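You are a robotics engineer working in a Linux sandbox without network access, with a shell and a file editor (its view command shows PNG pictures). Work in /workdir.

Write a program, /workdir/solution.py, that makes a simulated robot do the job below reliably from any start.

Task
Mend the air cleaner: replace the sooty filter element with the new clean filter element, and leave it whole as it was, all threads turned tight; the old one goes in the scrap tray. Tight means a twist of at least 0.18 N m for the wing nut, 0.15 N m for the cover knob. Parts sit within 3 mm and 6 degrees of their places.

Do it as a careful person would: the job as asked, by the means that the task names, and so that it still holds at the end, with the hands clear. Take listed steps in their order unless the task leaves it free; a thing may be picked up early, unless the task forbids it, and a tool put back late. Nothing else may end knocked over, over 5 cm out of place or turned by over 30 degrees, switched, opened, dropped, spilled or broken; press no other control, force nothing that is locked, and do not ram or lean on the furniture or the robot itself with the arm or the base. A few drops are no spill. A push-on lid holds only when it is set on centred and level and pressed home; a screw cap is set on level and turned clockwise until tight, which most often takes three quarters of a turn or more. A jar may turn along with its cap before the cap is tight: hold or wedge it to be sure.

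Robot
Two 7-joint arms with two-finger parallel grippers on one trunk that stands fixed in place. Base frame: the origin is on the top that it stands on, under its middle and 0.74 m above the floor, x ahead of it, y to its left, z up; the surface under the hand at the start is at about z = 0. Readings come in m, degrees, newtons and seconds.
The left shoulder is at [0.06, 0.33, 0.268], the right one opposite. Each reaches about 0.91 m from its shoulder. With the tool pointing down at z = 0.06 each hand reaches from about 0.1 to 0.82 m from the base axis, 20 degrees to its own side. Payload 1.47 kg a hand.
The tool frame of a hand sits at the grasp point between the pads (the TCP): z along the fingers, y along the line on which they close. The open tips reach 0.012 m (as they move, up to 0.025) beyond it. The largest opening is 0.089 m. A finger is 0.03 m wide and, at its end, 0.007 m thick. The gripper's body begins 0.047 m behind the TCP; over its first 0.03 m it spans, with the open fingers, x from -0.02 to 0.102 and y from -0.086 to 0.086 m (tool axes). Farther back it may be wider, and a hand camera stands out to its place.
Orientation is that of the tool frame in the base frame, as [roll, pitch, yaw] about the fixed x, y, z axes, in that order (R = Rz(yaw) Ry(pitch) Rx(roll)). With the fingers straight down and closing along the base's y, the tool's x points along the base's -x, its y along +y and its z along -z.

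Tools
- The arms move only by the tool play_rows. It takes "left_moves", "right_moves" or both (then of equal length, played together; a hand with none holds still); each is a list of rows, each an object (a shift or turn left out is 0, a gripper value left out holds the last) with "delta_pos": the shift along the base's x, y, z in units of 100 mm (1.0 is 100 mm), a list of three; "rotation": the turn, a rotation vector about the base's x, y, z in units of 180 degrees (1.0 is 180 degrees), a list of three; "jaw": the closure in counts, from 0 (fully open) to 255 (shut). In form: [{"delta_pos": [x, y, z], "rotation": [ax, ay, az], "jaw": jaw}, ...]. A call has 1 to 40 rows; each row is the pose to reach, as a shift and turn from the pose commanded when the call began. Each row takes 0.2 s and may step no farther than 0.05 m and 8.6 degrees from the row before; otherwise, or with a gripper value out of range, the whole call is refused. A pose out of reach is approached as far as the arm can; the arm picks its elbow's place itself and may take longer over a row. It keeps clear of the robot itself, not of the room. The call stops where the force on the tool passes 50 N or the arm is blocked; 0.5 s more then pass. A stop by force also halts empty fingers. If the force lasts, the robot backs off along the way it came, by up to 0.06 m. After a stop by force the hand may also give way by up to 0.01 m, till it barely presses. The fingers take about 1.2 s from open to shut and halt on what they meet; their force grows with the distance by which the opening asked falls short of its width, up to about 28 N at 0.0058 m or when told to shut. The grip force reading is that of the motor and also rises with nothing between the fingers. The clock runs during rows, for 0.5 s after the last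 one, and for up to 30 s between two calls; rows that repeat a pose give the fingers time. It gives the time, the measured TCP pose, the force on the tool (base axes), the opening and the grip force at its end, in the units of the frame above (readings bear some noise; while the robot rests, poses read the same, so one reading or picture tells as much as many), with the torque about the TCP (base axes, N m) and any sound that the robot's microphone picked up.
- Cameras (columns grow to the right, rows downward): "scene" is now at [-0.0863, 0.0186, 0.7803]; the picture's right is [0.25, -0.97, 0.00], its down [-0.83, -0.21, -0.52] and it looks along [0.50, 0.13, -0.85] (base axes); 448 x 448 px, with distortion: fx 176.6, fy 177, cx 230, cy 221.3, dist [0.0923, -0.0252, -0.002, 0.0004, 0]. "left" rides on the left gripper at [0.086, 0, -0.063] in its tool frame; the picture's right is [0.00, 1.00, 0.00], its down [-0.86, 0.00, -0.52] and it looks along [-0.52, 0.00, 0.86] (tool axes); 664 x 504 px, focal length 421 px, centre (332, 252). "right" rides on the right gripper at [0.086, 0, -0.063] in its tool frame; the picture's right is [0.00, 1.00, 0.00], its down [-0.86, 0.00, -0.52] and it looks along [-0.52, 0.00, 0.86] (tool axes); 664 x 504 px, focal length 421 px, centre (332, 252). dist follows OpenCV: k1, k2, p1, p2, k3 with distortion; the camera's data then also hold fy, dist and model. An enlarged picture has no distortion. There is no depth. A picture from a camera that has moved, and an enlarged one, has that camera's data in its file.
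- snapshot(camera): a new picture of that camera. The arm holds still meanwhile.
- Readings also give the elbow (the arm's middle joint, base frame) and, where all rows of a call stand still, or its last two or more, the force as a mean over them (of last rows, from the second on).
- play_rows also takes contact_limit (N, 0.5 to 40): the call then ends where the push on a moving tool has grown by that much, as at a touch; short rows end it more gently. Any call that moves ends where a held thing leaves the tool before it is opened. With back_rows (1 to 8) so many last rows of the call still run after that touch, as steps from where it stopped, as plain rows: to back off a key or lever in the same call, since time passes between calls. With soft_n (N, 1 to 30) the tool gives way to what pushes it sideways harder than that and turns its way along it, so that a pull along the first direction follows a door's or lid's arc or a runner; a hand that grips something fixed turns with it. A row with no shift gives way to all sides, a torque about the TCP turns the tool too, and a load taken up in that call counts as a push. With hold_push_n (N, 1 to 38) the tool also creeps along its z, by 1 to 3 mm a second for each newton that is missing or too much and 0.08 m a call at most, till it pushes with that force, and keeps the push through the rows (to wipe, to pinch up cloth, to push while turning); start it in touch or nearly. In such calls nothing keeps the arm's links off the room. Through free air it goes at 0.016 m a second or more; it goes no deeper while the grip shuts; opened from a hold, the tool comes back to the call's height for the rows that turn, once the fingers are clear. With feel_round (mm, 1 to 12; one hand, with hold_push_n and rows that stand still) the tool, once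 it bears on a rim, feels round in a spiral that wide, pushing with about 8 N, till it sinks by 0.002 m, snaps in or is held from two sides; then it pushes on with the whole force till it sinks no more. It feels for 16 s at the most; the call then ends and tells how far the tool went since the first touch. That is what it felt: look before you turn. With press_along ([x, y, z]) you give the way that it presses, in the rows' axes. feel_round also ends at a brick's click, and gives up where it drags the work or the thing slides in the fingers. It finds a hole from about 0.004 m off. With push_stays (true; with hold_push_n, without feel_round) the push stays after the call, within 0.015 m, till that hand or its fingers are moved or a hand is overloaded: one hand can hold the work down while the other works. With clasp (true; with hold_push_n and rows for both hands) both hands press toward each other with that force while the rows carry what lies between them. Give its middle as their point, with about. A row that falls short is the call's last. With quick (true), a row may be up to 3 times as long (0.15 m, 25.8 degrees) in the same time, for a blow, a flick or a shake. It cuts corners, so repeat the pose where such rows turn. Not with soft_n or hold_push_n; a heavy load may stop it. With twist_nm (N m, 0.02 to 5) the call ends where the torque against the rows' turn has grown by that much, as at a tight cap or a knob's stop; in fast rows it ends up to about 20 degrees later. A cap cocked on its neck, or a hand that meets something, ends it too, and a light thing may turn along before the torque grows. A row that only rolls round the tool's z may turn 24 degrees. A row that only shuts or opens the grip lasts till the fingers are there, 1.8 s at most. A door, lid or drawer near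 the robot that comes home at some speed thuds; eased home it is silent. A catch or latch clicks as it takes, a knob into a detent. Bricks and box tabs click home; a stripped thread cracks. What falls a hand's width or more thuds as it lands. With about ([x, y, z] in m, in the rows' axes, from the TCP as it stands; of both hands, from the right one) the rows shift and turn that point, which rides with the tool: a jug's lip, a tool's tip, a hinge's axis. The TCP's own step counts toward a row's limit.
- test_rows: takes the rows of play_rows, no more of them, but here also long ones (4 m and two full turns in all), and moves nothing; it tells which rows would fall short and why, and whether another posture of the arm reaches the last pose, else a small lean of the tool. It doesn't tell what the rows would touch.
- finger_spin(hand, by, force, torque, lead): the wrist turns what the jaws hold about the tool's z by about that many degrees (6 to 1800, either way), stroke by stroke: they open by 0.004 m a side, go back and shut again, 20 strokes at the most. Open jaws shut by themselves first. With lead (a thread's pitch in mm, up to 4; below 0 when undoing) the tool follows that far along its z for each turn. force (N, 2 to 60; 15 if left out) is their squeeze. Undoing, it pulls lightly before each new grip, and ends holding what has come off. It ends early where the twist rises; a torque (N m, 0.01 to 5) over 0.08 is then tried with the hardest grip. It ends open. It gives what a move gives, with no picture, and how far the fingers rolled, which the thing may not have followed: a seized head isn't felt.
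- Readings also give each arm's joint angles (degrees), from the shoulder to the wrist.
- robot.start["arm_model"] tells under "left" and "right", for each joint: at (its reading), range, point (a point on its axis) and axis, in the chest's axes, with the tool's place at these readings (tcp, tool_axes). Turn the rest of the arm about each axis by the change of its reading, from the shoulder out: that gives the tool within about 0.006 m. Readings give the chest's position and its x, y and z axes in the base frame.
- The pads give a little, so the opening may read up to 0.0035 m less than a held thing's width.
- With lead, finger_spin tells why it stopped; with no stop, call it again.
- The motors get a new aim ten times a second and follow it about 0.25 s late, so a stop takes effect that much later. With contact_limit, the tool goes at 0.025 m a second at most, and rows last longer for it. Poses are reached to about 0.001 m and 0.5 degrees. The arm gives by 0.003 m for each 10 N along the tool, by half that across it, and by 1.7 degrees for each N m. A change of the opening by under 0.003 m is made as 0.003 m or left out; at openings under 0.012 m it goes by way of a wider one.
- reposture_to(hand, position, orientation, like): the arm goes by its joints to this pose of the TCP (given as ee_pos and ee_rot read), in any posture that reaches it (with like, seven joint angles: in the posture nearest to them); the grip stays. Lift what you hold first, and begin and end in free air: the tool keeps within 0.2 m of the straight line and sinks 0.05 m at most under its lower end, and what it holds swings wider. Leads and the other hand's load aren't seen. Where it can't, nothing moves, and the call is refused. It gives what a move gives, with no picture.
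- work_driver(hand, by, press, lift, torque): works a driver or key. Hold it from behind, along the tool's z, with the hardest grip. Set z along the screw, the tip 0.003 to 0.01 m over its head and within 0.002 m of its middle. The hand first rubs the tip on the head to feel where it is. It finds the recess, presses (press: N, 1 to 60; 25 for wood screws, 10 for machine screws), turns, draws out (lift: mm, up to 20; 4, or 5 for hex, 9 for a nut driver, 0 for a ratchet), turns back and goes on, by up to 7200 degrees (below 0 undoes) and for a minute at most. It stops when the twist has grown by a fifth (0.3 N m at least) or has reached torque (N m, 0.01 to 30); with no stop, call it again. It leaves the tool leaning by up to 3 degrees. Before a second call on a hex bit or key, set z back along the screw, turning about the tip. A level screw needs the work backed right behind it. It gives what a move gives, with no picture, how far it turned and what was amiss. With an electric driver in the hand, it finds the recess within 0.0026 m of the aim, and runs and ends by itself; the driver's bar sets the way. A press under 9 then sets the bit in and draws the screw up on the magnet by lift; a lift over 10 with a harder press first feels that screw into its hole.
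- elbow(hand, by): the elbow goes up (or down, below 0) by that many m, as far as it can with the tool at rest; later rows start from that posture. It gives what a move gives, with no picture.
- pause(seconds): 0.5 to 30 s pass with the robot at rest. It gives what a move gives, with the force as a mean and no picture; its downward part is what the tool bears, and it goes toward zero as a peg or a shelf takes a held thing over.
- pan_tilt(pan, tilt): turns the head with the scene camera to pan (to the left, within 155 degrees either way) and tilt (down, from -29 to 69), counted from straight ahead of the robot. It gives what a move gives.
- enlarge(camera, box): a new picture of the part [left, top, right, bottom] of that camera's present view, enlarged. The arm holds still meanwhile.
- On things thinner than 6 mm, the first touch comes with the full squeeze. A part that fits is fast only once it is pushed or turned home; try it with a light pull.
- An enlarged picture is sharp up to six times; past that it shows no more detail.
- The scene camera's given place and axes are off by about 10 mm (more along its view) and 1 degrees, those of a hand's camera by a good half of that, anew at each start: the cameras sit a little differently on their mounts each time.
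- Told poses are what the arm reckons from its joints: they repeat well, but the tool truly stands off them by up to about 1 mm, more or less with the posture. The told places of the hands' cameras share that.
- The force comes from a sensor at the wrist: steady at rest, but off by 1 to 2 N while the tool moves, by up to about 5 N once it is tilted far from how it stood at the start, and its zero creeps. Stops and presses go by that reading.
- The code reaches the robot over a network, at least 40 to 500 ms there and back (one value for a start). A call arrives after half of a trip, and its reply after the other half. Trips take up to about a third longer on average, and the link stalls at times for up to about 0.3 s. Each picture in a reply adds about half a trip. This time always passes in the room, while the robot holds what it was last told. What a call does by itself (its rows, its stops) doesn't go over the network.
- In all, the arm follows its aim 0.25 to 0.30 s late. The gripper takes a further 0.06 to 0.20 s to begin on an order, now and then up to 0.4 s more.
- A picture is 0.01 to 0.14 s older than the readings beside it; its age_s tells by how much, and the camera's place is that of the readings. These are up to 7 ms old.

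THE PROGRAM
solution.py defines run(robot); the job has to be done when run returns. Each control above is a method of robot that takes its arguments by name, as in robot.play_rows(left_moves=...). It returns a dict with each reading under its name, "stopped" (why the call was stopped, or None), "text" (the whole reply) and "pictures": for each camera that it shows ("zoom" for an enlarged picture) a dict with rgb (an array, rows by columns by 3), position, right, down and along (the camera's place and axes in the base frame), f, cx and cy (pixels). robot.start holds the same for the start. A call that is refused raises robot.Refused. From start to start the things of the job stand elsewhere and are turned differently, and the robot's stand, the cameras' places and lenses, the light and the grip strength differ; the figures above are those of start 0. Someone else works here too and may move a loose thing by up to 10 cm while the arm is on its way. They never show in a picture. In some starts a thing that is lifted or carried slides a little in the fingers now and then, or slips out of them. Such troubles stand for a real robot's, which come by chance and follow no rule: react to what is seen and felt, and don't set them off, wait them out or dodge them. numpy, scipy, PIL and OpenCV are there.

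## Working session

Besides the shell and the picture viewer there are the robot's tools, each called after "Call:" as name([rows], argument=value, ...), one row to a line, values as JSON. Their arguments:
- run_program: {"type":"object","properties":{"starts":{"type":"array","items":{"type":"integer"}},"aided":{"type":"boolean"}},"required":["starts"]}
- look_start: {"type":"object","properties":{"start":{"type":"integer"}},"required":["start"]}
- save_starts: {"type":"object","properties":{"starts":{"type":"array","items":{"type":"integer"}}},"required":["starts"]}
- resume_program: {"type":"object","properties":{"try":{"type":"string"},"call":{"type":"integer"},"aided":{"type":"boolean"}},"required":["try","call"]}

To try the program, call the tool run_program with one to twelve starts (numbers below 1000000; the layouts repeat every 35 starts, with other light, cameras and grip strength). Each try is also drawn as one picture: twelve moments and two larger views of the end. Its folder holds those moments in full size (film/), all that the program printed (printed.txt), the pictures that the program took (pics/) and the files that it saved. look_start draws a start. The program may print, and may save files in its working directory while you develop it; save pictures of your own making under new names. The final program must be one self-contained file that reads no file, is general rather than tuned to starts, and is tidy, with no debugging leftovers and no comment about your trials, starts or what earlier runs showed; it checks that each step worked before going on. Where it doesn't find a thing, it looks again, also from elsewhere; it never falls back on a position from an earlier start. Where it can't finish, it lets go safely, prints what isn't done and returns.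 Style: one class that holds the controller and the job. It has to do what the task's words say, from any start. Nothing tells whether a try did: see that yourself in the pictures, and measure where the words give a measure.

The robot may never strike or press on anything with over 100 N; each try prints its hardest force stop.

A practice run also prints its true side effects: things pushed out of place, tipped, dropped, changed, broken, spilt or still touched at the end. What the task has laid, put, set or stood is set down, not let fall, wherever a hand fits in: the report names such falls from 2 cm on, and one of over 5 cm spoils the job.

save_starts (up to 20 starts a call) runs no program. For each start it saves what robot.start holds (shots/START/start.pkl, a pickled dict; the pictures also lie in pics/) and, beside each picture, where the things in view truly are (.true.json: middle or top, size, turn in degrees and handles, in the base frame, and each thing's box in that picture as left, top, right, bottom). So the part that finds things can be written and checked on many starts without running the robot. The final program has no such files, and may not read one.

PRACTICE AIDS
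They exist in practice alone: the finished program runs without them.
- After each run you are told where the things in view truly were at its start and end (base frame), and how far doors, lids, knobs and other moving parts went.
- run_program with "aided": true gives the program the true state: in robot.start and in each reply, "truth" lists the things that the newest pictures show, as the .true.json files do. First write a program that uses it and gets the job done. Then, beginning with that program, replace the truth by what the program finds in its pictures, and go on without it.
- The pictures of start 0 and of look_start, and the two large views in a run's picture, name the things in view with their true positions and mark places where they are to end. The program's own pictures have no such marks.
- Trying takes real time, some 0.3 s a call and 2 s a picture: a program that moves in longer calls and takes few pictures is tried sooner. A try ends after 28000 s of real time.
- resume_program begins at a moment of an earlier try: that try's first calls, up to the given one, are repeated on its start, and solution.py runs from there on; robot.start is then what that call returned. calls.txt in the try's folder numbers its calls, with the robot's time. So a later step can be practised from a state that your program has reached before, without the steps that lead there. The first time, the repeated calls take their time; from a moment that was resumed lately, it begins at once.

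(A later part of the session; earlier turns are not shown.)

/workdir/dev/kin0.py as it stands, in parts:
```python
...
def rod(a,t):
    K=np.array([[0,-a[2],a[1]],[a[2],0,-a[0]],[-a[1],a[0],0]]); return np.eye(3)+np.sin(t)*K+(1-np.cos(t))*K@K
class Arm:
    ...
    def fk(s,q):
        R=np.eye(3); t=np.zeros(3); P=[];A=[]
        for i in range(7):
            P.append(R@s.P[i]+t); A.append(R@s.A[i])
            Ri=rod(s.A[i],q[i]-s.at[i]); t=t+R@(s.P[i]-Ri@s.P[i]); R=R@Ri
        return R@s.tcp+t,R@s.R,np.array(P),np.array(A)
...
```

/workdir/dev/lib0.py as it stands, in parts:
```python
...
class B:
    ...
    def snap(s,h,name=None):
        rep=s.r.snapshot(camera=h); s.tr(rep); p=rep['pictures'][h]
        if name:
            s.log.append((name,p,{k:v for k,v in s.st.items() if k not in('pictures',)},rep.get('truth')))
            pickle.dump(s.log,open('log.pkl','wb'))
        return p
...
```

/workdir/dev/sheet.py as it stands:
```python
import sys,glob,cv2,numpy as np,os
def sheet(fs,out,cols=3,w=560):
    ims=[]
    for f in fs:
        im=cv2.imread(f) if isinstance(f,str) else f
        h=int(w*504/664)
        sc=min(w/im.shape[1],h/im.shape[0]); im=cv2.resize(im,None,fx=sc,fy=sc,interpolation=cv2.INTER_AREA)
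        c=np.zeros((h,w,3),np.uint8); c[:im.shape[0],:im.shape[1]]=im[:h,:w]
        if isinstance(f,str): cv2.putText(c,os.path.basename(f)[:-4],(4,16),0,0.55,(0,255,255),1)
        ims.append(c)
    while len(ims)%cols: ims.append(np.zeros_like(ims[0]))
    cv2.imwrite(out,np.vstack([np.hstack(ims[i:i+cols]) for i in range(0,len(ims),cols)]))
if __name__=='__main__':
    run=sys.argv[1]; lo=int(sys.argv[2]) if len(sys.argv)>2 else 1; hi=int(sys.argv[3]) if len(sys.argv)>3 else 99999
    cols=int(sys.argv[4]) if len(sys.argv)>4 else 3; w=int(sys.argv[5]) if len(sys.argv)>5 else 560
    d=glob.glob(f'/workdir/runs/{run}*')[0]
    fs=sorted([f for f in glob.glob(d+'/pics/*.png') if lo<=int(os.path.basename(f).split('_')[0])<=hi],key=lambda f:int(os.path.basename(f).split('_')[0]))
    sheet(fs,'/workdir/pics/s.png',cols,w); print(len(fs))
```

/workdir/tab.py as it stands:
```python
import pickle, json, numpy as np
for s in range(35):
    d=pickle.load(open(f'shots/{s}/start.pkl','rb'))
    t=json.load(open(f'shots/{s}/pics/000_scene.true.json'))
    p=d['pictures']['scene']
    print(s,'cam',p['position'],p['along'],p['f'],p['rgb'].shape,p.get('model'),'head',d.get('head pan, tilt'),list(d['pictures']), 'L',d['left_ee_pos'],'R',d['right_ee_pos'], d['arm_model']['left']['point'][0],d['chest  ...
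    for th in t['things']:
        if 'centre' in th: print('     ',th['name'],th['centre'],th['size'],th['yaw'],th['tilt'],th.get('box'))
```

View /workdir/pics/s.png

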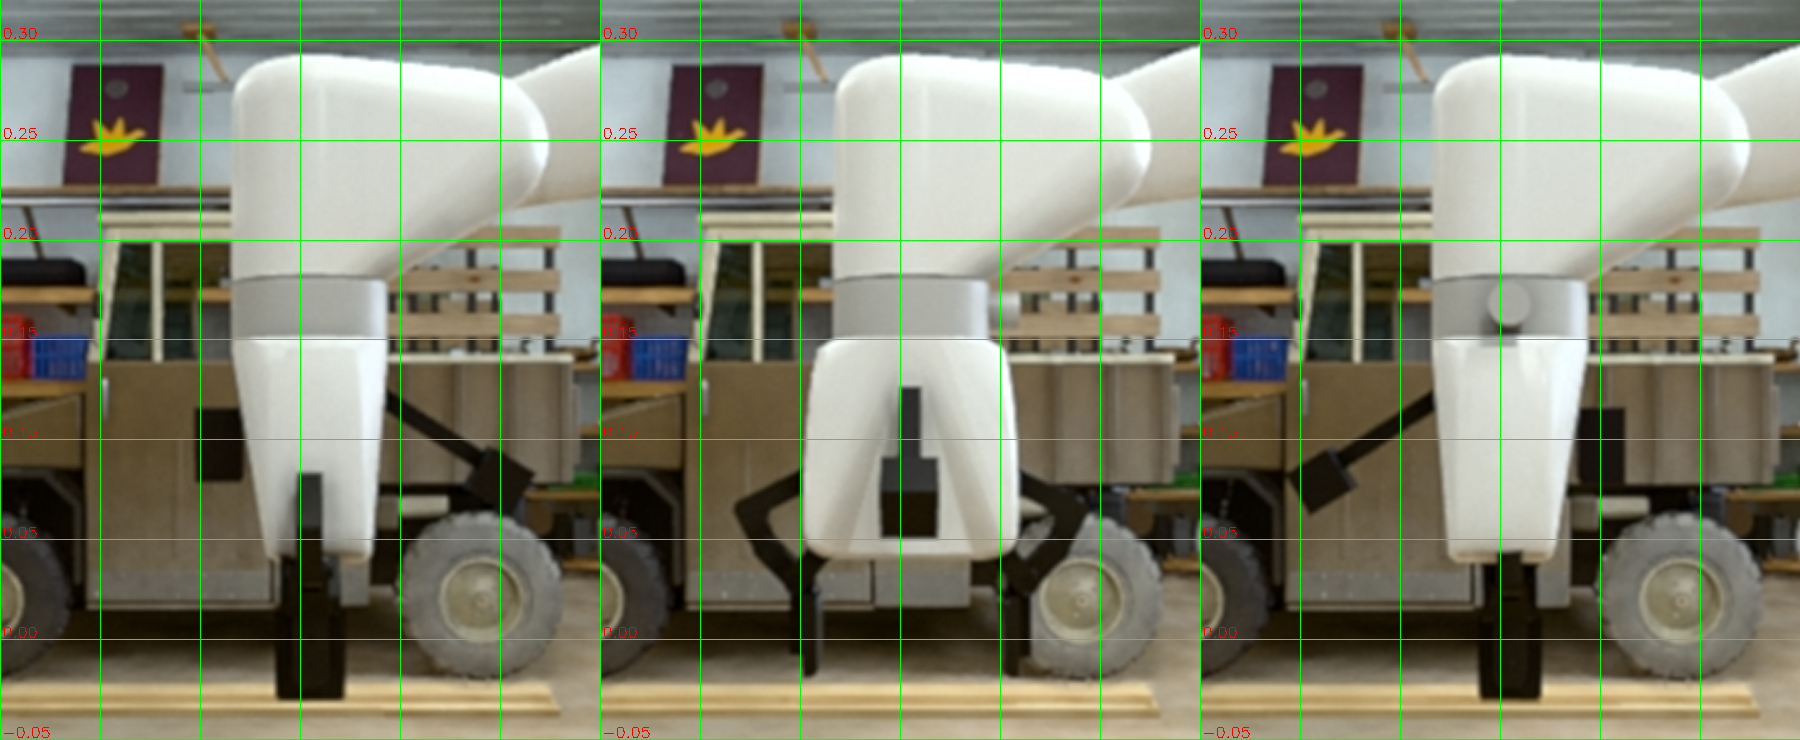

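```bash
cd /workdir; python3 tab.py | cut -c1-220 | head -80; python3 - <<'E'
import sys; sys.path.insert(0,'dev')
from sheet import sheet
sheet([f'shots/{i}/pics/000_scene.png' for i in range(1,21)],'pics/s.png',5,400)
E
```

```text
0 cam [-0.0863  0.0186  0.7803] [ 0.5047  0.1276 -0.8538] 176.6 (448, 448, 3) radial head [14.2, 58.6] ['scene', 'right', 'left'] L [0.366, 0.4625, 0.4663] R [0.3906, 0.0364, 0.3622] [0.06, 0.33, 0.0] [0.0, -0.0001, 0.26
      clean filter element [0.006, 0.193, 0.024] [0.1, 0.052, 0.048] 116.0 0 [185, 281, 211, 297]
      filter cover [0.15, -0.03, 0.123] [0.12, 0.072, 0.089] -90.0 0 [245, 249, 279, 274]
      cover knob [0.15, -0.03, 0.176] [0.034, 0.031, 0.018] -90.0 0 [260, 250, 270, 260]
      air cleaner leaflet [0.434, -0.025, 0.133] [0.42, 0.193, 0.265] -94.0 0 [222, 156, 339, 244]
      scrap tray [0.175, 0.197, 0.013] [0.16, 0.12, 0.026] -99.0 0 [188, 233, 232, 270]
1 cam [-0.3418 -1.2771  1.165 ] [ 0.2281  0.8329 -0.5043] 604.6 (448, 448, 3) radial head None ['scene', 'right', 'left'] L [0.3499, 0.4502, 0.4356] R [0.3272, -0.33, 0.3567] [0.06, 0.33, 0.0] [0.0001, 0.0, 0.2682]
      clean filter element [-0.007, 0.479, 0.024] [0.1, 0.052, 0.048] 141.0 0 [178, 243, 202, 263]
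      filter cover [0.15, 0.17, 0.123] [0.12, 0.072, 0.089] -90.0 0 [249, 255, 277, 293]
      cover knob [0.15, 0.17, 0.176] [0.034, 0.031, 0.018] -90.0 0 [257, 249, 268, 260]
      scrap tray [0.287, 0.541, 0.013] [0.16, 0.12, 0.026] -105.0 0 [250, 220, 283, 248]
2 cam [-0.2463  0.1497  1.0999] [ 0.3363 -0.0364 -0.9411] 527.3 (448, 448, 3) radial head None ['scene', 'right', 'left'] L [0.3682, 0.4994, 0.3764] R [0.3165, 0.0483, 0.3788] [0.06, 0.33, 0.0] [-0.0, -0.0002, 0.2677]
      clean filter element [0.019, 0.183, 0.024] [0.1, 0.052, 0.048] -140.0 0 [168, 250, 208, 293]
      filter cover [0.15, -0.03, 0.123] [0.12, 0.072, 0.089] -90.0 0 [255, 161, 318, 208]
      cover knob [0.15, -0.03, 0.176] [0.034, 0.031, 0.018] -90.0 0 [281, 161, 300, 179]
      air cleaner leaflet [0.415, -0.012, 0.133] [0.42, 0.193, 0.265] -79.0 0 [148, -11, 361, 159]
      scrap tray [0.219, 0.359, 0.013] [0.16, 0.12, 0.026] -94.0 0 None
3 cam [-0.3212 -0.1003  1.4009] [ 0.3954  0.1033 -0.9127] 604.6 (448, 448, 3) radial head None ['scene', 'right', 'left'] L [0.3398, 0.357, 0.4259] R [0.3166, 0.05, 0.3702] [0.06, 0.33, 0.0] [-0.0002, -0.0001, 0.2682]
      clean filter element [0.088, 0.151, 0.024] [0.1, 0.052, 0.048] -56.0 0 [192, 282, 201, 289]
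      filter cover [0.15, -0.03, 0.123] [0.12, 0.072, 0.089] -90.0 0 [235, 241, 289, 283]
      cover knob [0.15, -0.03, 0.176] [0.034, 0.031, 0.018] -90.0 0 [255, 241, 271, 257]
      air cleaner leaflet [0.423, -0.108, 0.133] [0.42, 0.193, 0.265] -76.0 0 [232, 105, 427, 220]
      scrap tray [0.267, 0.283, 0.013] [0.16, 0.12, 0.026] -85.0 0 [120, 175, 187, 224]
4 cam [0.447  0.5198 0.4012] [-0.3607 -0.9128 -0.1915] 445.2 (448, 448, 3) radial head None ['scene', 'right', 'left'] L [0.3843, -0.0749, 0.3843] R [0.3386, -0.4164, 0.3898] [0.06, 0.33, 0.0] [0.0001, 0.0001, 0.2681]
      clean filter element [0.205, -0.303, 0.024] [0.1, 0.052, 0.048] -138.0 0 [182, 300, 218, 341]
      filter cover [0.1, -0.12, 0.123] [0.12, 0.072, 0.089] 90.0 0 [264, 267, 321, 333]
      cover knob [0.1, -0.12, 0.176] [0.034, 0.031, 0.018] 90.0 0 [281, 256, 302, 272]
5 cam [-0.4777  0.0326  0.774 ] [ 0.714   0.2253 -0.6629] 474.8 (448, 448, 3) radial head None ['scene', 'right', 'left'] L [0.3886, 0.5159, 0.3991] R [0.3186, 0.0337, 0.3983] [0.06, 0.33, 0.0] [0.0001, -0.0001, 0.268]
      clean filter element [0.015, 0.21, 0.024] [0.1, 0.052, 0.048] -63.0 0 [192, 308, 245, 346]
      filter cover [0.12, 0.12, 0.123] [0.12, 0.072, 0.089] -135.0 0 [255, 235, 309, 299]
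      cover knob [0.12, 0.12, 0.176] [0.034, 0.031, 0.018] -135.0 0 [274, 229, 294, 246]
      air cleaner leaflet [0.239, -0.053, 0.133] [0.42, 0.193, 0.265] -136.0 0 [280, 113, 463, 382]
6 cam [-0.0987  0.0013  0.768 ] [ 0.3613  0.0076 -0.9324] 183.1 (448, 448, 3) radial head [1.2, 68.8] ['scene', 'right', 'left'] L [0.2982, 0.2534, 0.4654] R [0.4566, -0.0729, 0.4385] [0.06, 0.33, 0.0] [-0.0, -0.0001, 0.
      clean filter element [0.232, 0.016, 0.024] [0.1, 0.052, 0.048] 167.0 0 [217, 201, 231, 224]
      filter cover [0.1, 0.18, 0.123] [0.12, 0.072, 0.089] 90.0 0 [160, 221, 197, 245]
      cover knob [0.1, 0.18, 0.176] [0.034, 0.031, 0.018] 90.0 0 [168, 222, 179, 232]
7 cam [ 0.8029 -0.8704  0.698 ] [-0.3488  0.7249 -0.594 ] 437.8 (448, 448, 3) radial head None ['scene', 'right', 'left'] L [0.3916, -0.0024, 0.4378] R [0.3032, -0.35, 0.3976] [0.06, 0.33, 0.0] [-0.0003, 0.0, 0.2681]
      clean filter element [0.512, -0.208, 0.024] [0.1, 0.052, 0.048] -105.0 0 [228, 254, 263, 294]
      filter cover [0.4, -0.12, 0.123] [0.12, 0.072, 0.089] 90.0 0 [199, 186, 238, 233]
      cover knob [0.4, -0.12, 0.176] [0.034, 0.031, 0.018] 90.0 0 [211, 179, 226, 191]
      air cleaner leaflet [0.202, -0.032, 0.133] [0.42, 0.193, 0.265] 78.0 0 [78, 90, 243, 261]
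      scrap tray [0.45, -0.435, 0.013] [0.16, 0.12, 0.026] 114.0 0 [130, 303, 204, 381]
8 cam [ 0.4416 -0.4951  0.7592] [-0.2791  0.6761 -0.6819] 421.2 (448, 448, 3) radial head None ['scene', 'right', 'left'] L [0.3901, 0.4066, 0.4142] R [0.3184, 0.038, 0.4103] [0.06, 0.33, 0.0] [-0.0001, -0.0, 0.2679]
      clean filter element [0.241, 0.204, 0.024] [0.1, 0.052, 0.048] 78.0 0 [247, 218, 277, 257]
      filter cover [0.1, 0.18, 0.123] [0.12, 0.072, 0.089] 90.0 0 [184, 177, 223, 228]
      cover knob [0.1, 0.18, 0.176] [0.034, 0.031, 0.018] 90.0 0 [195, 171, 210, 185]
      scrap tray [0.193, -0.094, 0.013] [0.16, 0.12, 0.026] -127.0 0 [142, 291, 242, 380]
9 cam [ 0.4288 -0.5685  0.7783] [-0.3419  0.6855 -0.6428] 503.9 (448, 448, 3) radial head None ['scene', 'right', 'left'] L [0.3733, 0.2735, 0.4628] R [0.3883, -0.0517, 0.4412] [0.06, 0.33, 0.0] [-0.0001, 0.0, 0.2679]
      clean filter element [0.145, -0.162, 0.024] [0.1, 0.052, 0.048] 173.0 0 [153, 352, 207, 406]
      filter cover [0.05, 0.13, 0.123] [0.12, 0.072, 0.089] 90.0 0 [188, 192, 233, 250]
      cover knob [0.05, 0.13, 0.176] [0.034, 0.031, 0.018] 90.0 0 [202, 185, 219, 200]
10 cam [-0.5134  0.3307  1.2377] [ 0.5091 -0.2916 -0.8098] 604.6 (448, 448, 3) radial head None ['scene', 'right', 'left'] L [0.3565, 0.1618, 0.3933] R [0.3711, -0.1255, 0.4283] [0.06, 0.33, 0.0] [-0.0002, -0.0001, 0.268
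      clean filter element [0.024, 0.162, 0.024] [0.1, 0.052, 0.048] 83.0 0 [163, 326, 209, 362]
      filter cover [0.15, -0.13, 0.123] [0.12, 0.072, 0.089] -90.0 0 [247, 201, 297, 248]
      cover knob [0.15, -0.13, 0.176] [0.034, 0.031, 0.018] -90.0 0 [267, 197, 282, 211]
      air cleaner leaflet [0.39, -0.223, 0.133] [0.42, 0.193, 0.265] -74.0 0 [171, 40, 330, 236]
      scrap tray [0.163, 0.128, 0.013] [0.16, 0.12, 0.026] -85.0 0 [128, 252, 215, 328]
11 cam [-0.2311 -0.2888  0.9453] [ 0.4351  0.53   -0.7278] 459.1 (448, 448, 3) radial head None ['scene', 'right', 'left'] L [0.3593, 0.4832, 0.4278] R [0.3847, 0.0738, 0.3864] [0.06, 0.33, 0.0] [0.0001, -0.0, 0.268]
      clean filter element [0.049, 0.2, 0.024] [0.1, 0.052, 0.048] 31.0 0 [182, 304, 211, 350]
      filter cover [0.15, 0.07, 0.123] [0.12, 0.072, 0.089] -90.0 0 [245, 292, 296, 351]
      cover knob [0.15, 0.07, 0.176] [0.034, 0.031, 0.018] -90.0 0 [263, 292, 280, 308]
      air cleaner leaflet [0.395, -0.036, 0.133] [0.42, 0.193, 0.265] -99.0 0 [289, 174, 464, 413]
12 cam [-0.1306 -0.0539  0.7682] [ 0.1733 -0.3182 -0.932 ] 197.5 (448, 448, 3) radial head [-61.4, 68.8] ['scene', 'right', 'left'] L [0.3143, -0.0626, 0.4308] R [0.3996, -0.4981, 0.3761] [0.06, 0.33, 0.0] [0.0001, -0.0,
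      clean filter element [0.197, -0.324, 0.024] [0.1, 0.052, 0.048] 79.0 0 [182, 190, 203, 209]
      filter cover [0.1, -0.12, 0.123] [0.12, 0.072, 0.089] 90.0 0 [161, 226, 195, 263]
      cover knob [0.1, -0.12, 0.176] [0.034, 0.031, 0.018] 90.0 0 [167, 234, 179, 245]
13 cam [ 0.4993 -0.403   0.8795] [-0.4182  0.5261 -0.7405] 548.7 (448, 448, 3) radial head None ['scene', 'right', 'left'] L [0.3924, 0.4405, 0.4034] R [0.3919, 0.0012, 0.4074] [0.06, 0.33, 0.0] [0.0, 0.0003, 0.268]
      clean filter element [0.177, 0.027, 0.024] [0.1, 0.052, 0.048] -131.0 0 [211, 295, 266, 334]
      filter cover [0.05, 0.13, 0.123] [0.12, 0.072, 0.089] 90.0 0 [191, 185, 247, 246]
      cover knob [0.05, 0.13, 0.176] [0.034, 0.031, 0.018] 90.0 0 [210, 178, 229, 196]
14 cam [-0.829  -0.0542  0.8201] [ 0.8526  0.149  -0.5008] 604.6 (448, 448, 3) radial head None ['scene', 'right', 'left'] L [0.2969, 0.4185, 0.4542] R [0.3915, 0.0012, 0.4229] [0.06, 0.33, 0.0] [-0.0, 0.0, 0.2681]
      clean filter element [0.229, 0.226, 0.024] [0.1, 0.052, 0.048] 134.0 0 [182, 272, 223, 308]
      filter cover [0.085, 0.085, 0.123] [0.12, 0.072, 0.089] -135.0 0 [229, 275, 281, 335]
      cover knob [0.085, 0.085, 0.176] [0.034, 0.031, 0.018] -135.0 0 [246, 267, 264, 283]
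      air cleaner leaflet [0.238, -0.101, 0.133] [0.42, 0.193, 0.265] -125.0 0 [257, 170, 457, 385]
15 cam [0.935  0.7502 1.0827] [-0.4841 -0.6943 -0.5326] 604.6 (448, 448, 3) radial head None ['scene', 'right', 'left'] L [0.3183, -0.0334, 0.4354] R [0.4019, -0.4562, 0.4375] [0.06, 0.33, 0.0] [0.0001, -0.0, 0.2681]
      clean filter element [0.182, -0.471, 0.024] [0.1, 0.052, 0.048] 60.0 0 [190, 260, 208, 293]
      filter cover [0.05, -0.17, 0.123] [0.12, 0.072, 0.089] 90.0 0 [282, 266, 324, 311]
      cover knob [0.05, -0.17, 0.176] [0.034, 0.031, 0.018] 90.0 0 [298, 261, 311, 273]
16 cam [-0.1237 -0.1514  1.097 ] [ 0.3214  0.2761 -0.9058] 489.0 (448, 448, 3) radial head None ['scene', 'right', 'left'] L [0.3236, 0.4248, 0.3793] R [0.392, 0.0099, 0.3878] [0.06, 0.33, 0.0] [0.0001, 0.0001, 0.2678]
```

View /workdir/pics/s.png

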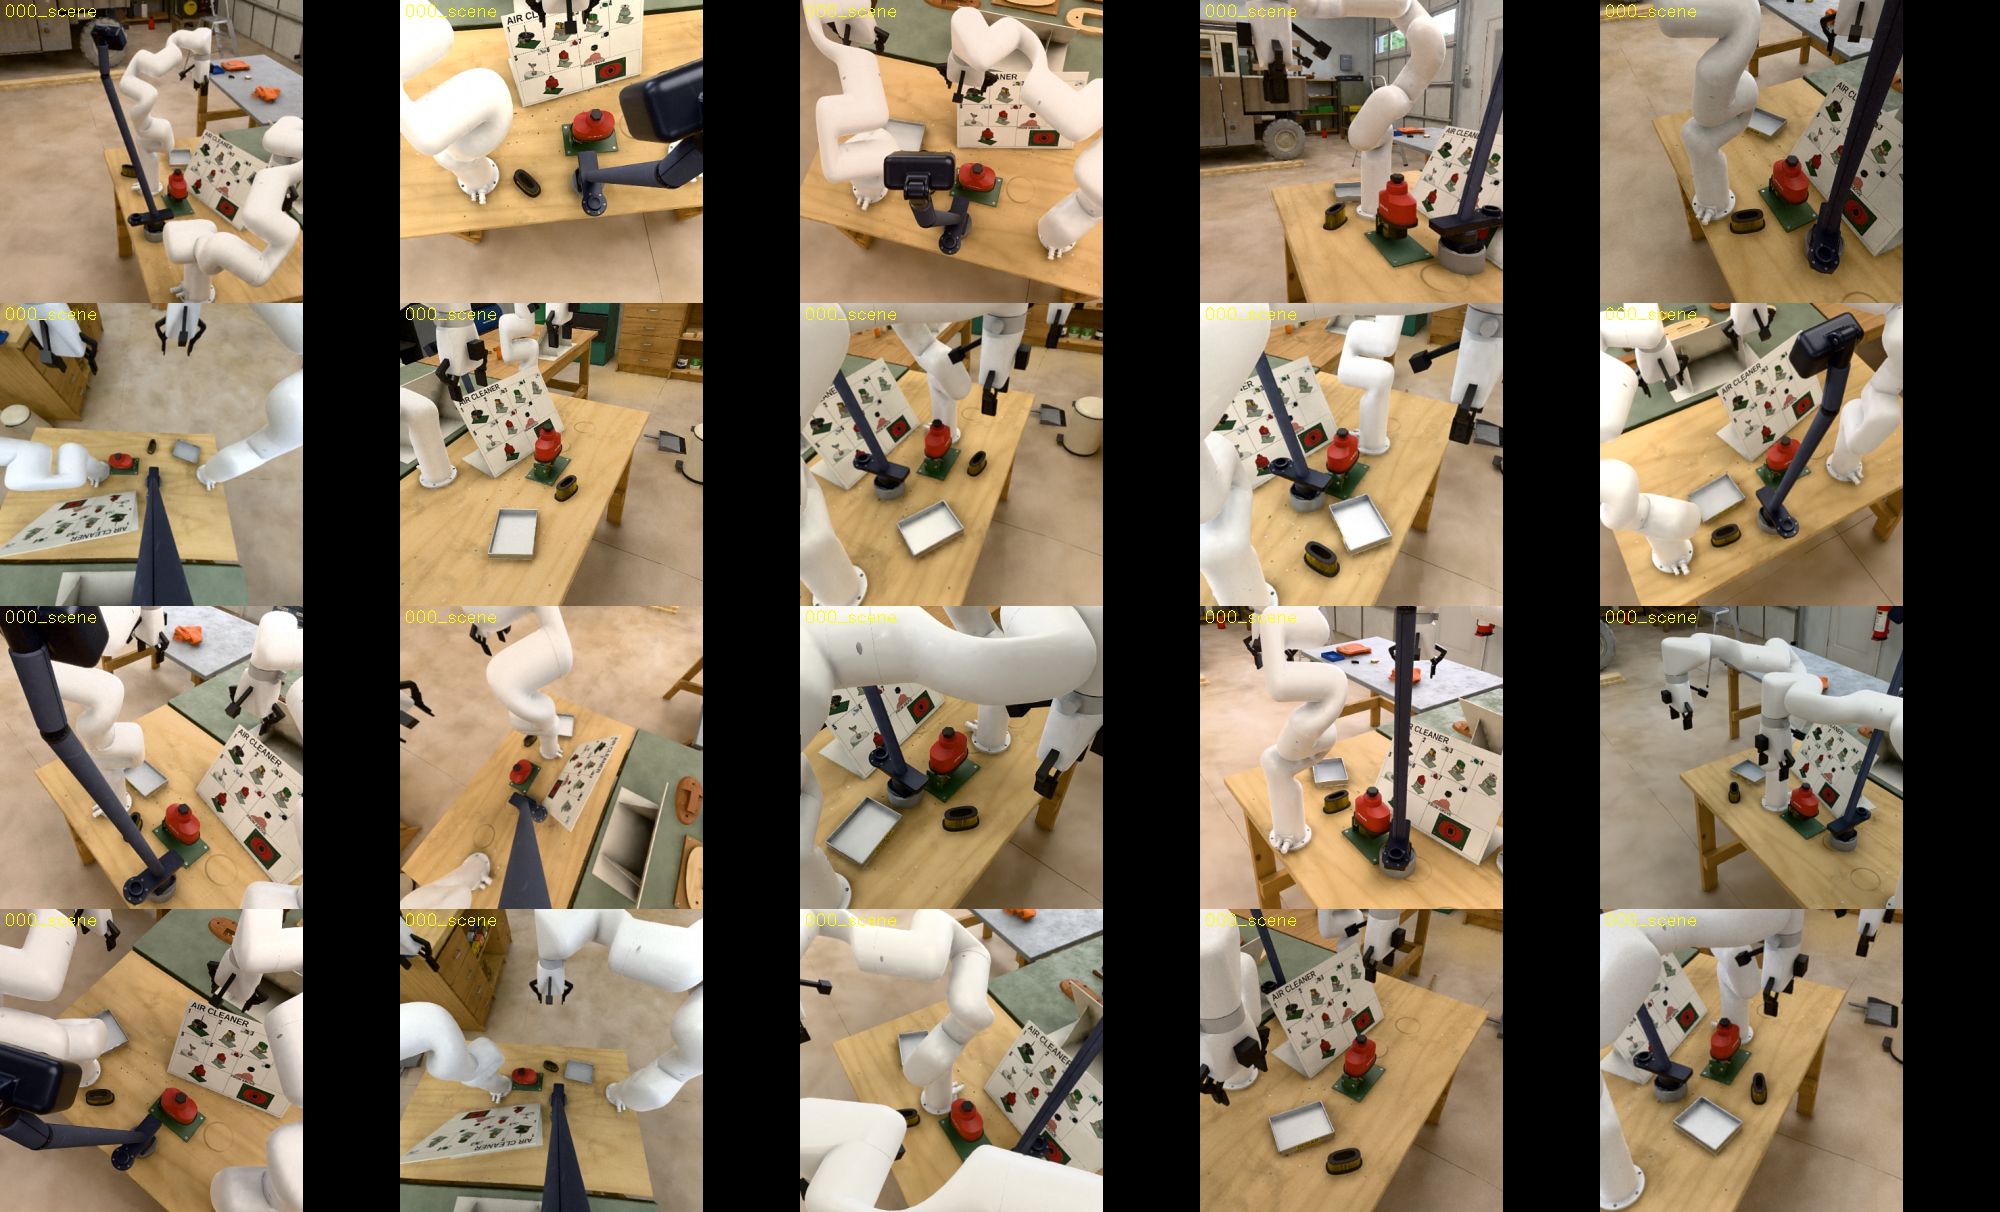

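```bash
cd /workdir; cat > dev/cam0.py <<'E'
import numpy as np, cv2, pickle
def proj(p,P):
    d=np.asarray(P)-p['position']; z=d@p['along']; x=d@p['right']/z; y=d@p['down']/z
    D=p.get('dist')
    if D is not None:
        k1,k2,p1,p2,k3=D; r=x*x+y*y; g=1+k1*r+k2*r*r+k3*r**3
        x,y=x*g+2*p1*x*y+p2*(r+2*x*x), y*g+p1*(r+2*y*y)+2*p2*x*y
    return np.stack([x*p['f']+p['cx'],y*p.get('fy',p['f'])+p['cy']],-1)
def start(i): return pickle.load(open(f'/workdir/shots/{i}/start.pkl','rb'))
E
python3 - <<'E'
import sys; sys.path.insert(0,'dev')
from cam0 import *
print(start(1)['pictures']['scene'].keys())
ims=[]
for i in (1,4,9,15):
    p=start(i)['pictures']['scene']
    s=0.001; U,V=np.meshgrid(np.arange(-0.3,0.15,s),np.arange(0.9,-0.05,-s))
    q=proj(p,np.stack([U,0*U,V],-1)).astype('f4')
    im=cv2.remap(p['rgb'][...,::-1].copy(),q[...,0],q[...,1],cv2.INTER_CUBIC)
    for k in np.arange(-0.3,0.151,0.05): cv2.line(im,(int((k+0.3)/s),0),(int((k+0.3)/s),im.shape[0]),(0,255,0) if abs(k)>1e-6 else (0,0,255),1)
    for k in np.arange(0.9,-0.051,-0.1): cv2.line(im,(0,int((0.9-k)/s)),(im.shape[1],int((0.9-k)/s)),(0,255,0),1); cv2.putText(im,'%.2f'%k,(2,int((0.9-k)/s)-2),0,0.5,(0,0,255),1)
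    ims.append(im)
cv2.imwrite('pics/s.png',np.hstack(ims))
E
```

```text
dict_keys(['position', 'right', 'down', 'along', 'f', 'cx', 'cy', 'fy', 'dist', 'model', 'age_s', 'rgb'])
```

View /workdir/pics/s.png

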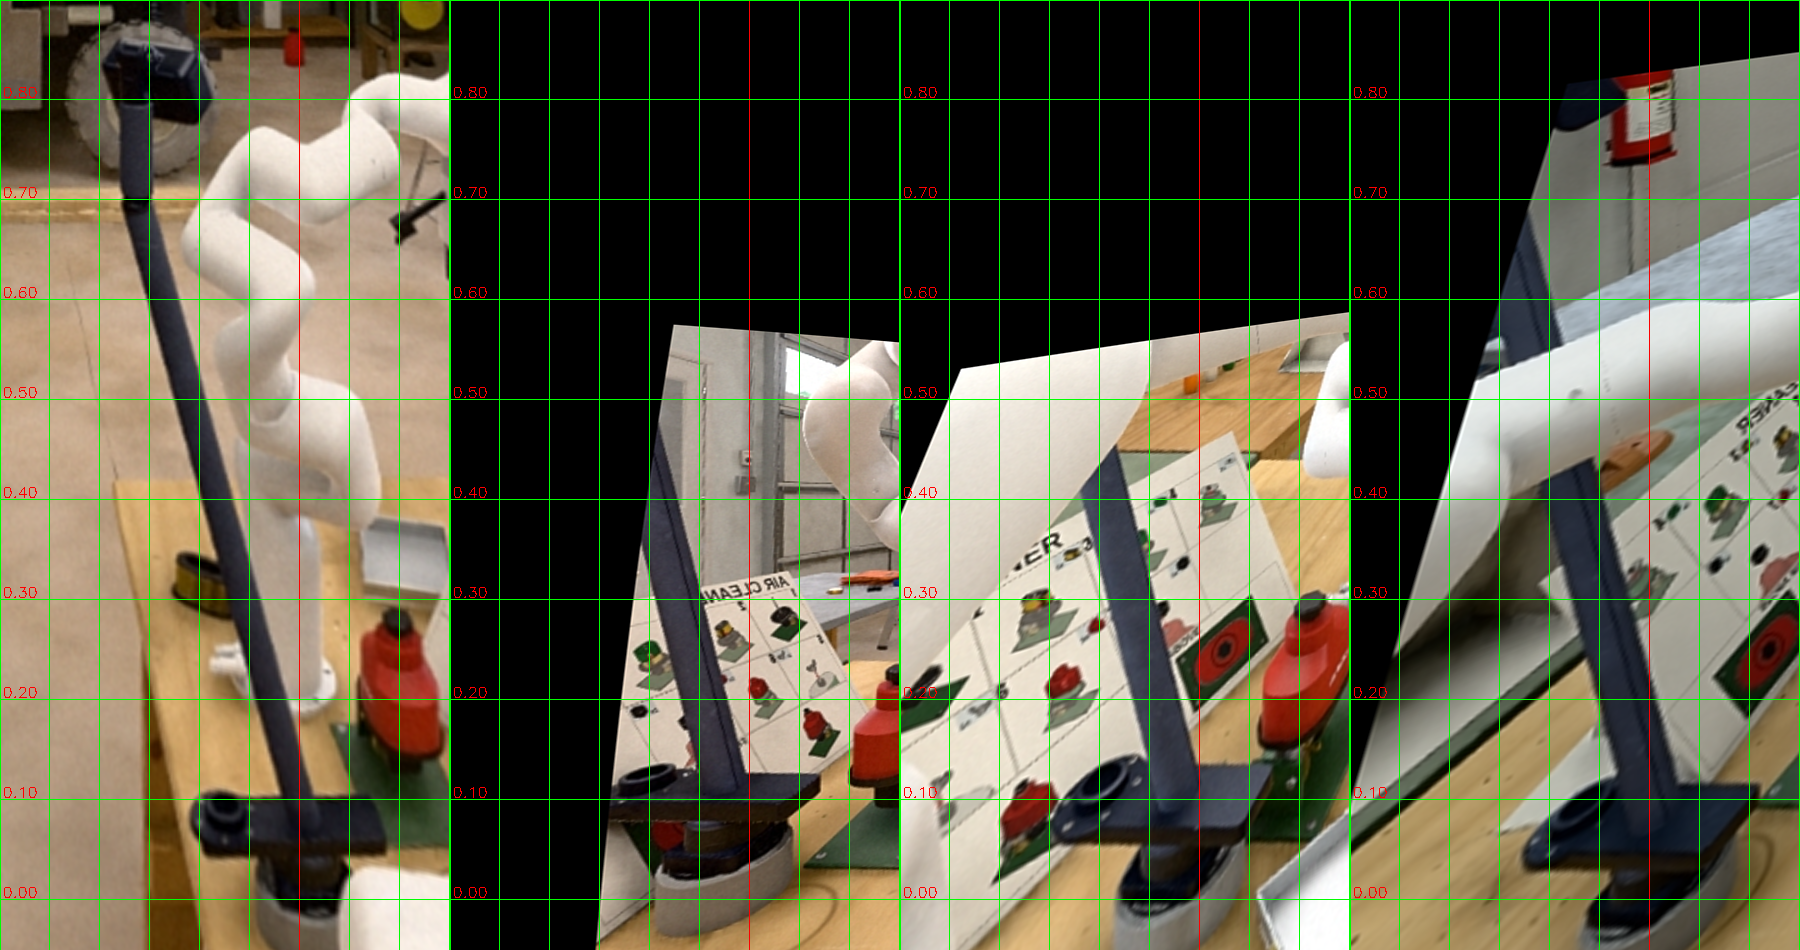

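```bash
cd /workdir; cat > dev/ov.py <<'E'
import sys; sys.path.insert(0,'/workdir/dev')
from cam0 import *
from kin0 import *
def links(arm,q):
    R=np.eye(3); t=np.zeros(3); out=[(R,t)]
    for i in range(7):
        Ri=rod(arm.A[i],q[i]-arm.at[i]); t=t+R@(arm.P[i]-Ri@arm.P[i]); R=R@Ri; out.append((R,t))
    return out
# link, from, to, radius, n   (zero posture, from the shoulder)
CAPS=[(0,(0,0,-0.22),(0,0,-0.12),0.05,3),(0,(-0.07,0,-0.23),(-0.07,0,-0.23),0.04,1),
(1,(0,0,-0.07),(0,0.01,0),0.055,2),
(2,(0,0.07,0),(0,0.075,0.08),0.055,2),(2,(0,0.04,0.125),(0,0,0.17),0.052,2),
(3,(0,0,0.22),(0.0525,0,0.293),0.052,3),
(4,(0.0525,-0.065,0.293),(0.11,-0.06,0.225),0.048,3),(4,(0.125,-0.03,0.18),(0.13,0,0.14),0.045,2),
(5,(0.13,0,0.09),(0.13,0.03,0.02),0.044,2),(5,(0.13,0.03,-0.0495),(0.13,0.0,-0.0495),0.044,2),
(6,(0.13,-0.04,-0.0495),(0.206,0,-0.045),0.044,3),(6,(0.206,0,-0.09),(0.206,0,-0.125),0.042,2)]
def draw(im,p,arm,q,sc,caps=CAPS,mirror=1):
    L=links(arm,q); Z=links(arm,np.zeros(7)); sh=arm.fk(np.zeros(7))[2][1]
    cols=[(0,0,0),(255,0,0),(0,160,0),(0,0,255),(255,0,255),(255,200,0),(0,140,255)]
    for k,a,b,r,n in caps:
        for c in np.linspace(a,b,n):
            c=c*[1,mirror,1]+sh; c=L[k][0]@(Z[k][0].T@(c-Z[k][1]))+L[k][1]
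            d=c-p['position']
            if d@p['along']<0.1: continue
            u=np.cross(d,[0.1,0.2,1]); u/=np.linalg.norm(u); v=np.cross(d,u); v/=np.linalg.norm(v)
            t=np.linspace(0,6.283,24)[:,None]
            cv2.polylines(im,[(proj(p,c+r*(np.cos(t)*u+np.sin(t)*v))*sc).astype('i4')],True,cols[k],1,cv2.LINE_AA)
if __name__=='__main__':
    ims=[]
    for i in map(int,sys.argv[1:]):
        s=start(i); p=s['pictures']['scene']; sc=1.45
        im=cv2.resize(p['rgb'][...,::-1].copy(),None,fx=sc,fy=sc,interpolation=cv2.INTER_CUBIC)
        for h in('left','right'):
            arm=Arm(s['arm_model'][h],np.array(s['chest position']))
            if i==int(sys.argv[1]): print(h,arm.fk(np.zeros(7)))
            draw(im,p,arm,np.radians(s[h+'_joint angles']),sc)
        ims.append(im)
    cv2.imwrite('/workdir/pics/s.png',np.vstack([np.hstack(ims[:3]),np.hstack(ims[3:6])]))
E
python3 dev/ov.py 1 3 4 9 14 15
```

```text
left (array([-0.0408,  0.33  ,  1.1506]), array([[-1.    , -0.0001,  0.    ],
       [ 0.0001, -1.    ,  0.    ],
       [ 0.    ,  0.    ,  1.    ]]), array([[ 0.0601,  0.33  ,  0.2682],
       [ 0.0601,  0.33  ,  0.2682],
       [ 0.0601,  0.3301,  0.5612],
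       [ 0.1126,  0.33  ,  0.5613],
       [ 0.0352,  0.33  ,  0.9038],
       [ 0.0352,  0.33  ,  0.9038],
       [-0.0408,  0.33  ,  1.0008]]), array([[ 0.    ,  0.    , -1.    ],
       [-0.    ,  1.    ,  0.    ],
       [-0.    , -0.    , -1.    ],
       [ 0.0001,  1.    , -0.    ],
       [-0.0001, -0.0001, -1.    ],
       [ 0.0001,  1.    , -0.0001],
       [-0.    , -0.    , -1.    ]]))
right (array([-0.0409, -0.3301,  1.1505]), array([[-1.    ,  0.0001, -0.0001],
       [-0.0001, -1.    , -0.    ],
       [-0.0001, -0.    ,  1.    ]]), array([[ 0.0601, -0.33  ,  0.2682],
       [ 0.0601, -0.33  ,  0.2682],
       [ 0.0601, -0.33  ,  0.5612],
       [ 0.1127, -0.3299,  0.5612],
       [ 0.0352, -0.33  ,  0.9038],
       [ 0.0352, -0.33  ,  0.9038],
       [-0.0408, -0.33  ,  1.0007]]), array([[ 0.    ,  0.    ,  1.    ],
       [-0.    ,  1.    ,  0.    ],
       [-0.    ,  0.    ,  1.    ],
       [-0.0001,  1.    , -0.0001],
       [-0.0001,  0.0001,  1.    ],
       [-0.0001,  1.    , -0.    ],
       [-0.0001, -0.    ,  1.    ]]))
```

View /workdir/pics/s.png

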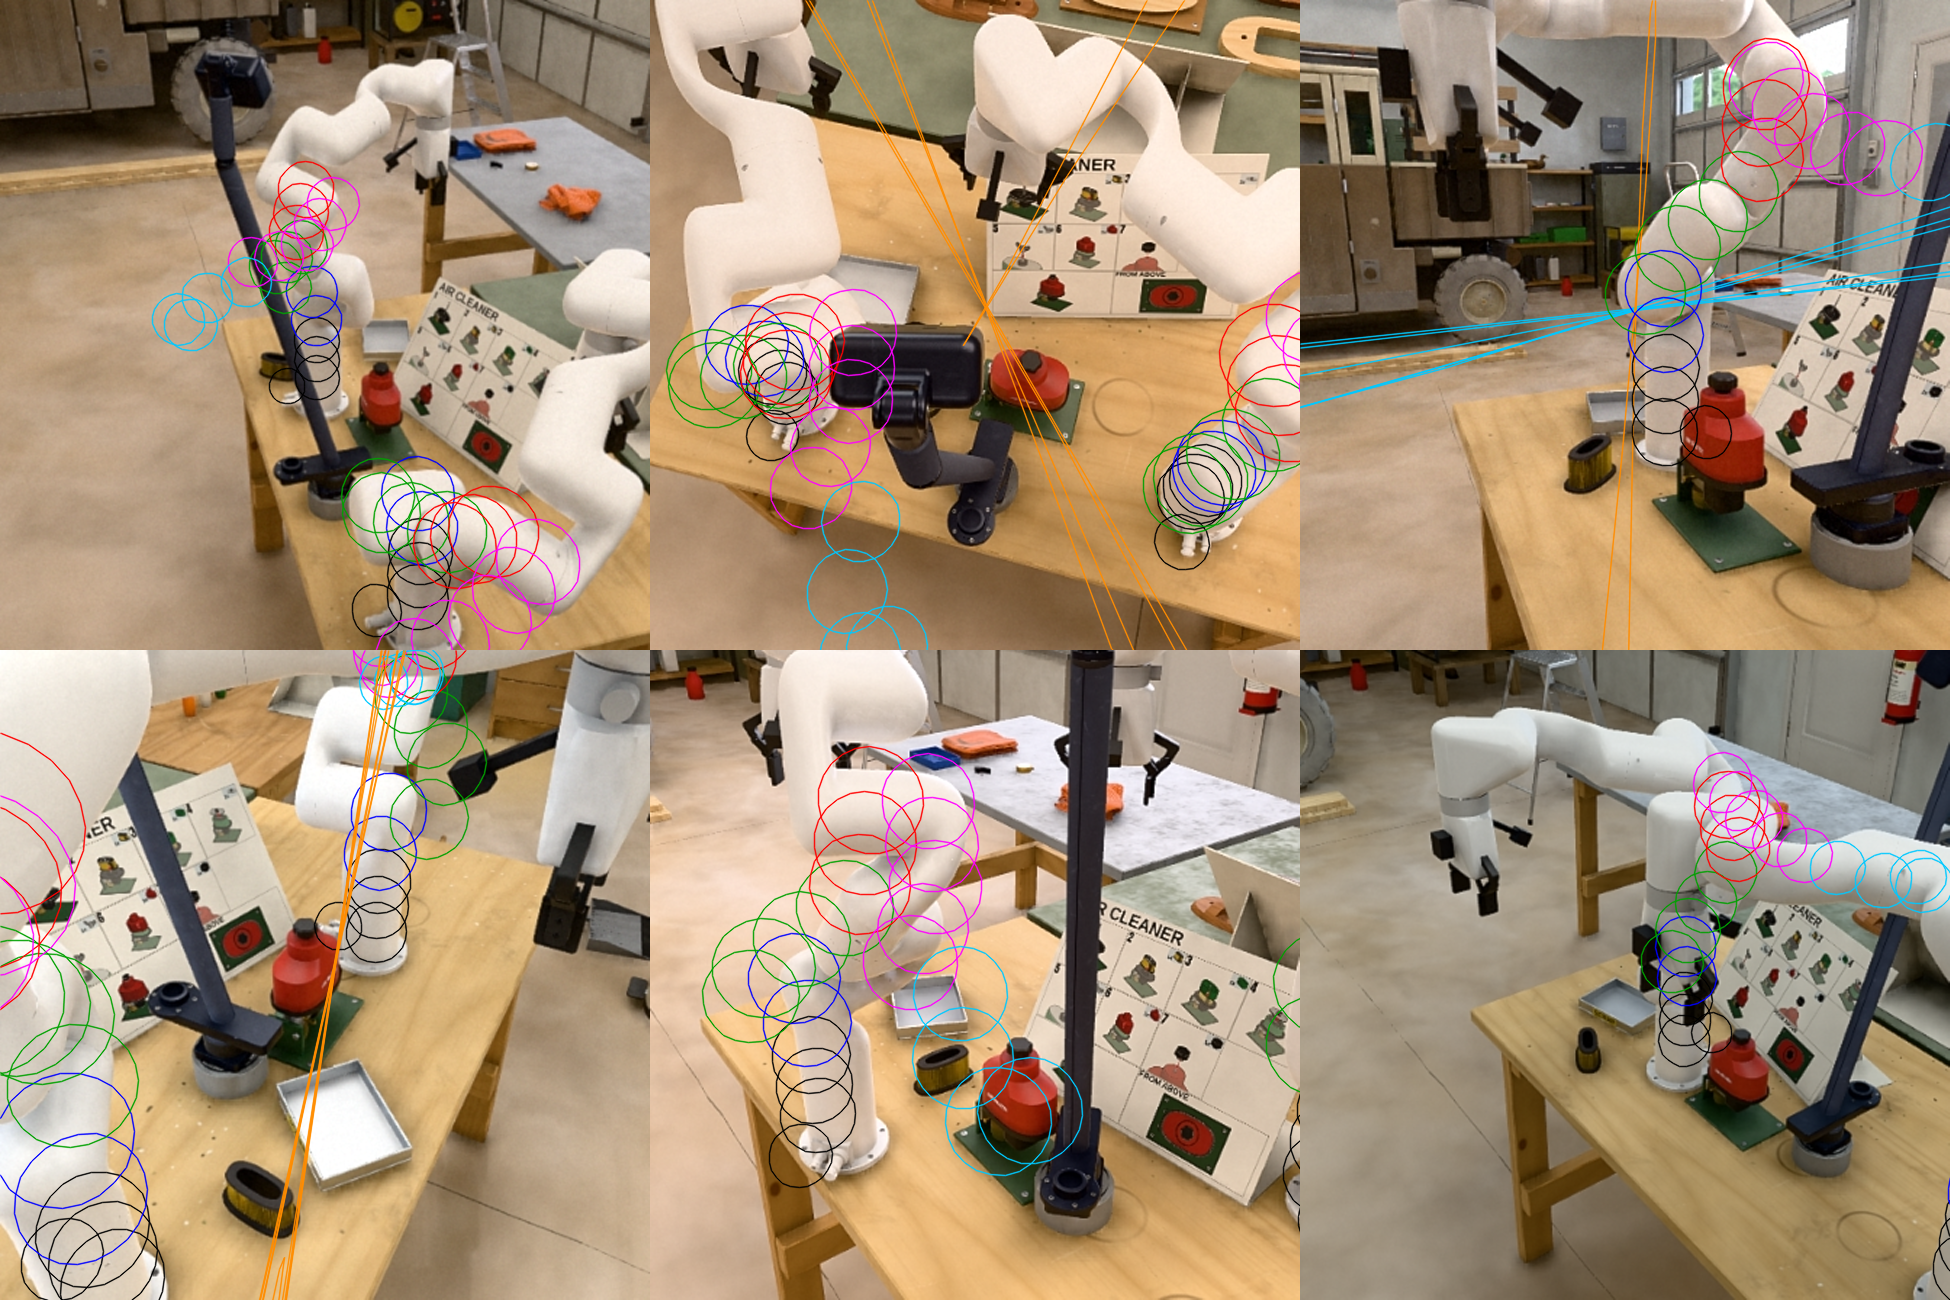

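```bash
cd /workdir; sed -i 's/Z=links(arm,np.zeros(7))/Z=links(arm,np.array([0,0,0,np.pi,0,0,0]))/; s/draw(im,p,arm,np.radians(s\[h+._joint angles.\]),sc)/draw(im,p,arm,np.radians(s[h+"_joint angles"]),sc,mirror=1 if h=="right" else -1)/; /print(h,arm.fk/d' dev/ov.py; sed -i 's/if d@p\[.along.\]<0.1: continue/if d@p["along"]<0.75*np.linalg.norm(d): continue/' dev/ov.py; python3 dev/ov.py 1 3 4 7 14 15
```

```text
(no output)
```

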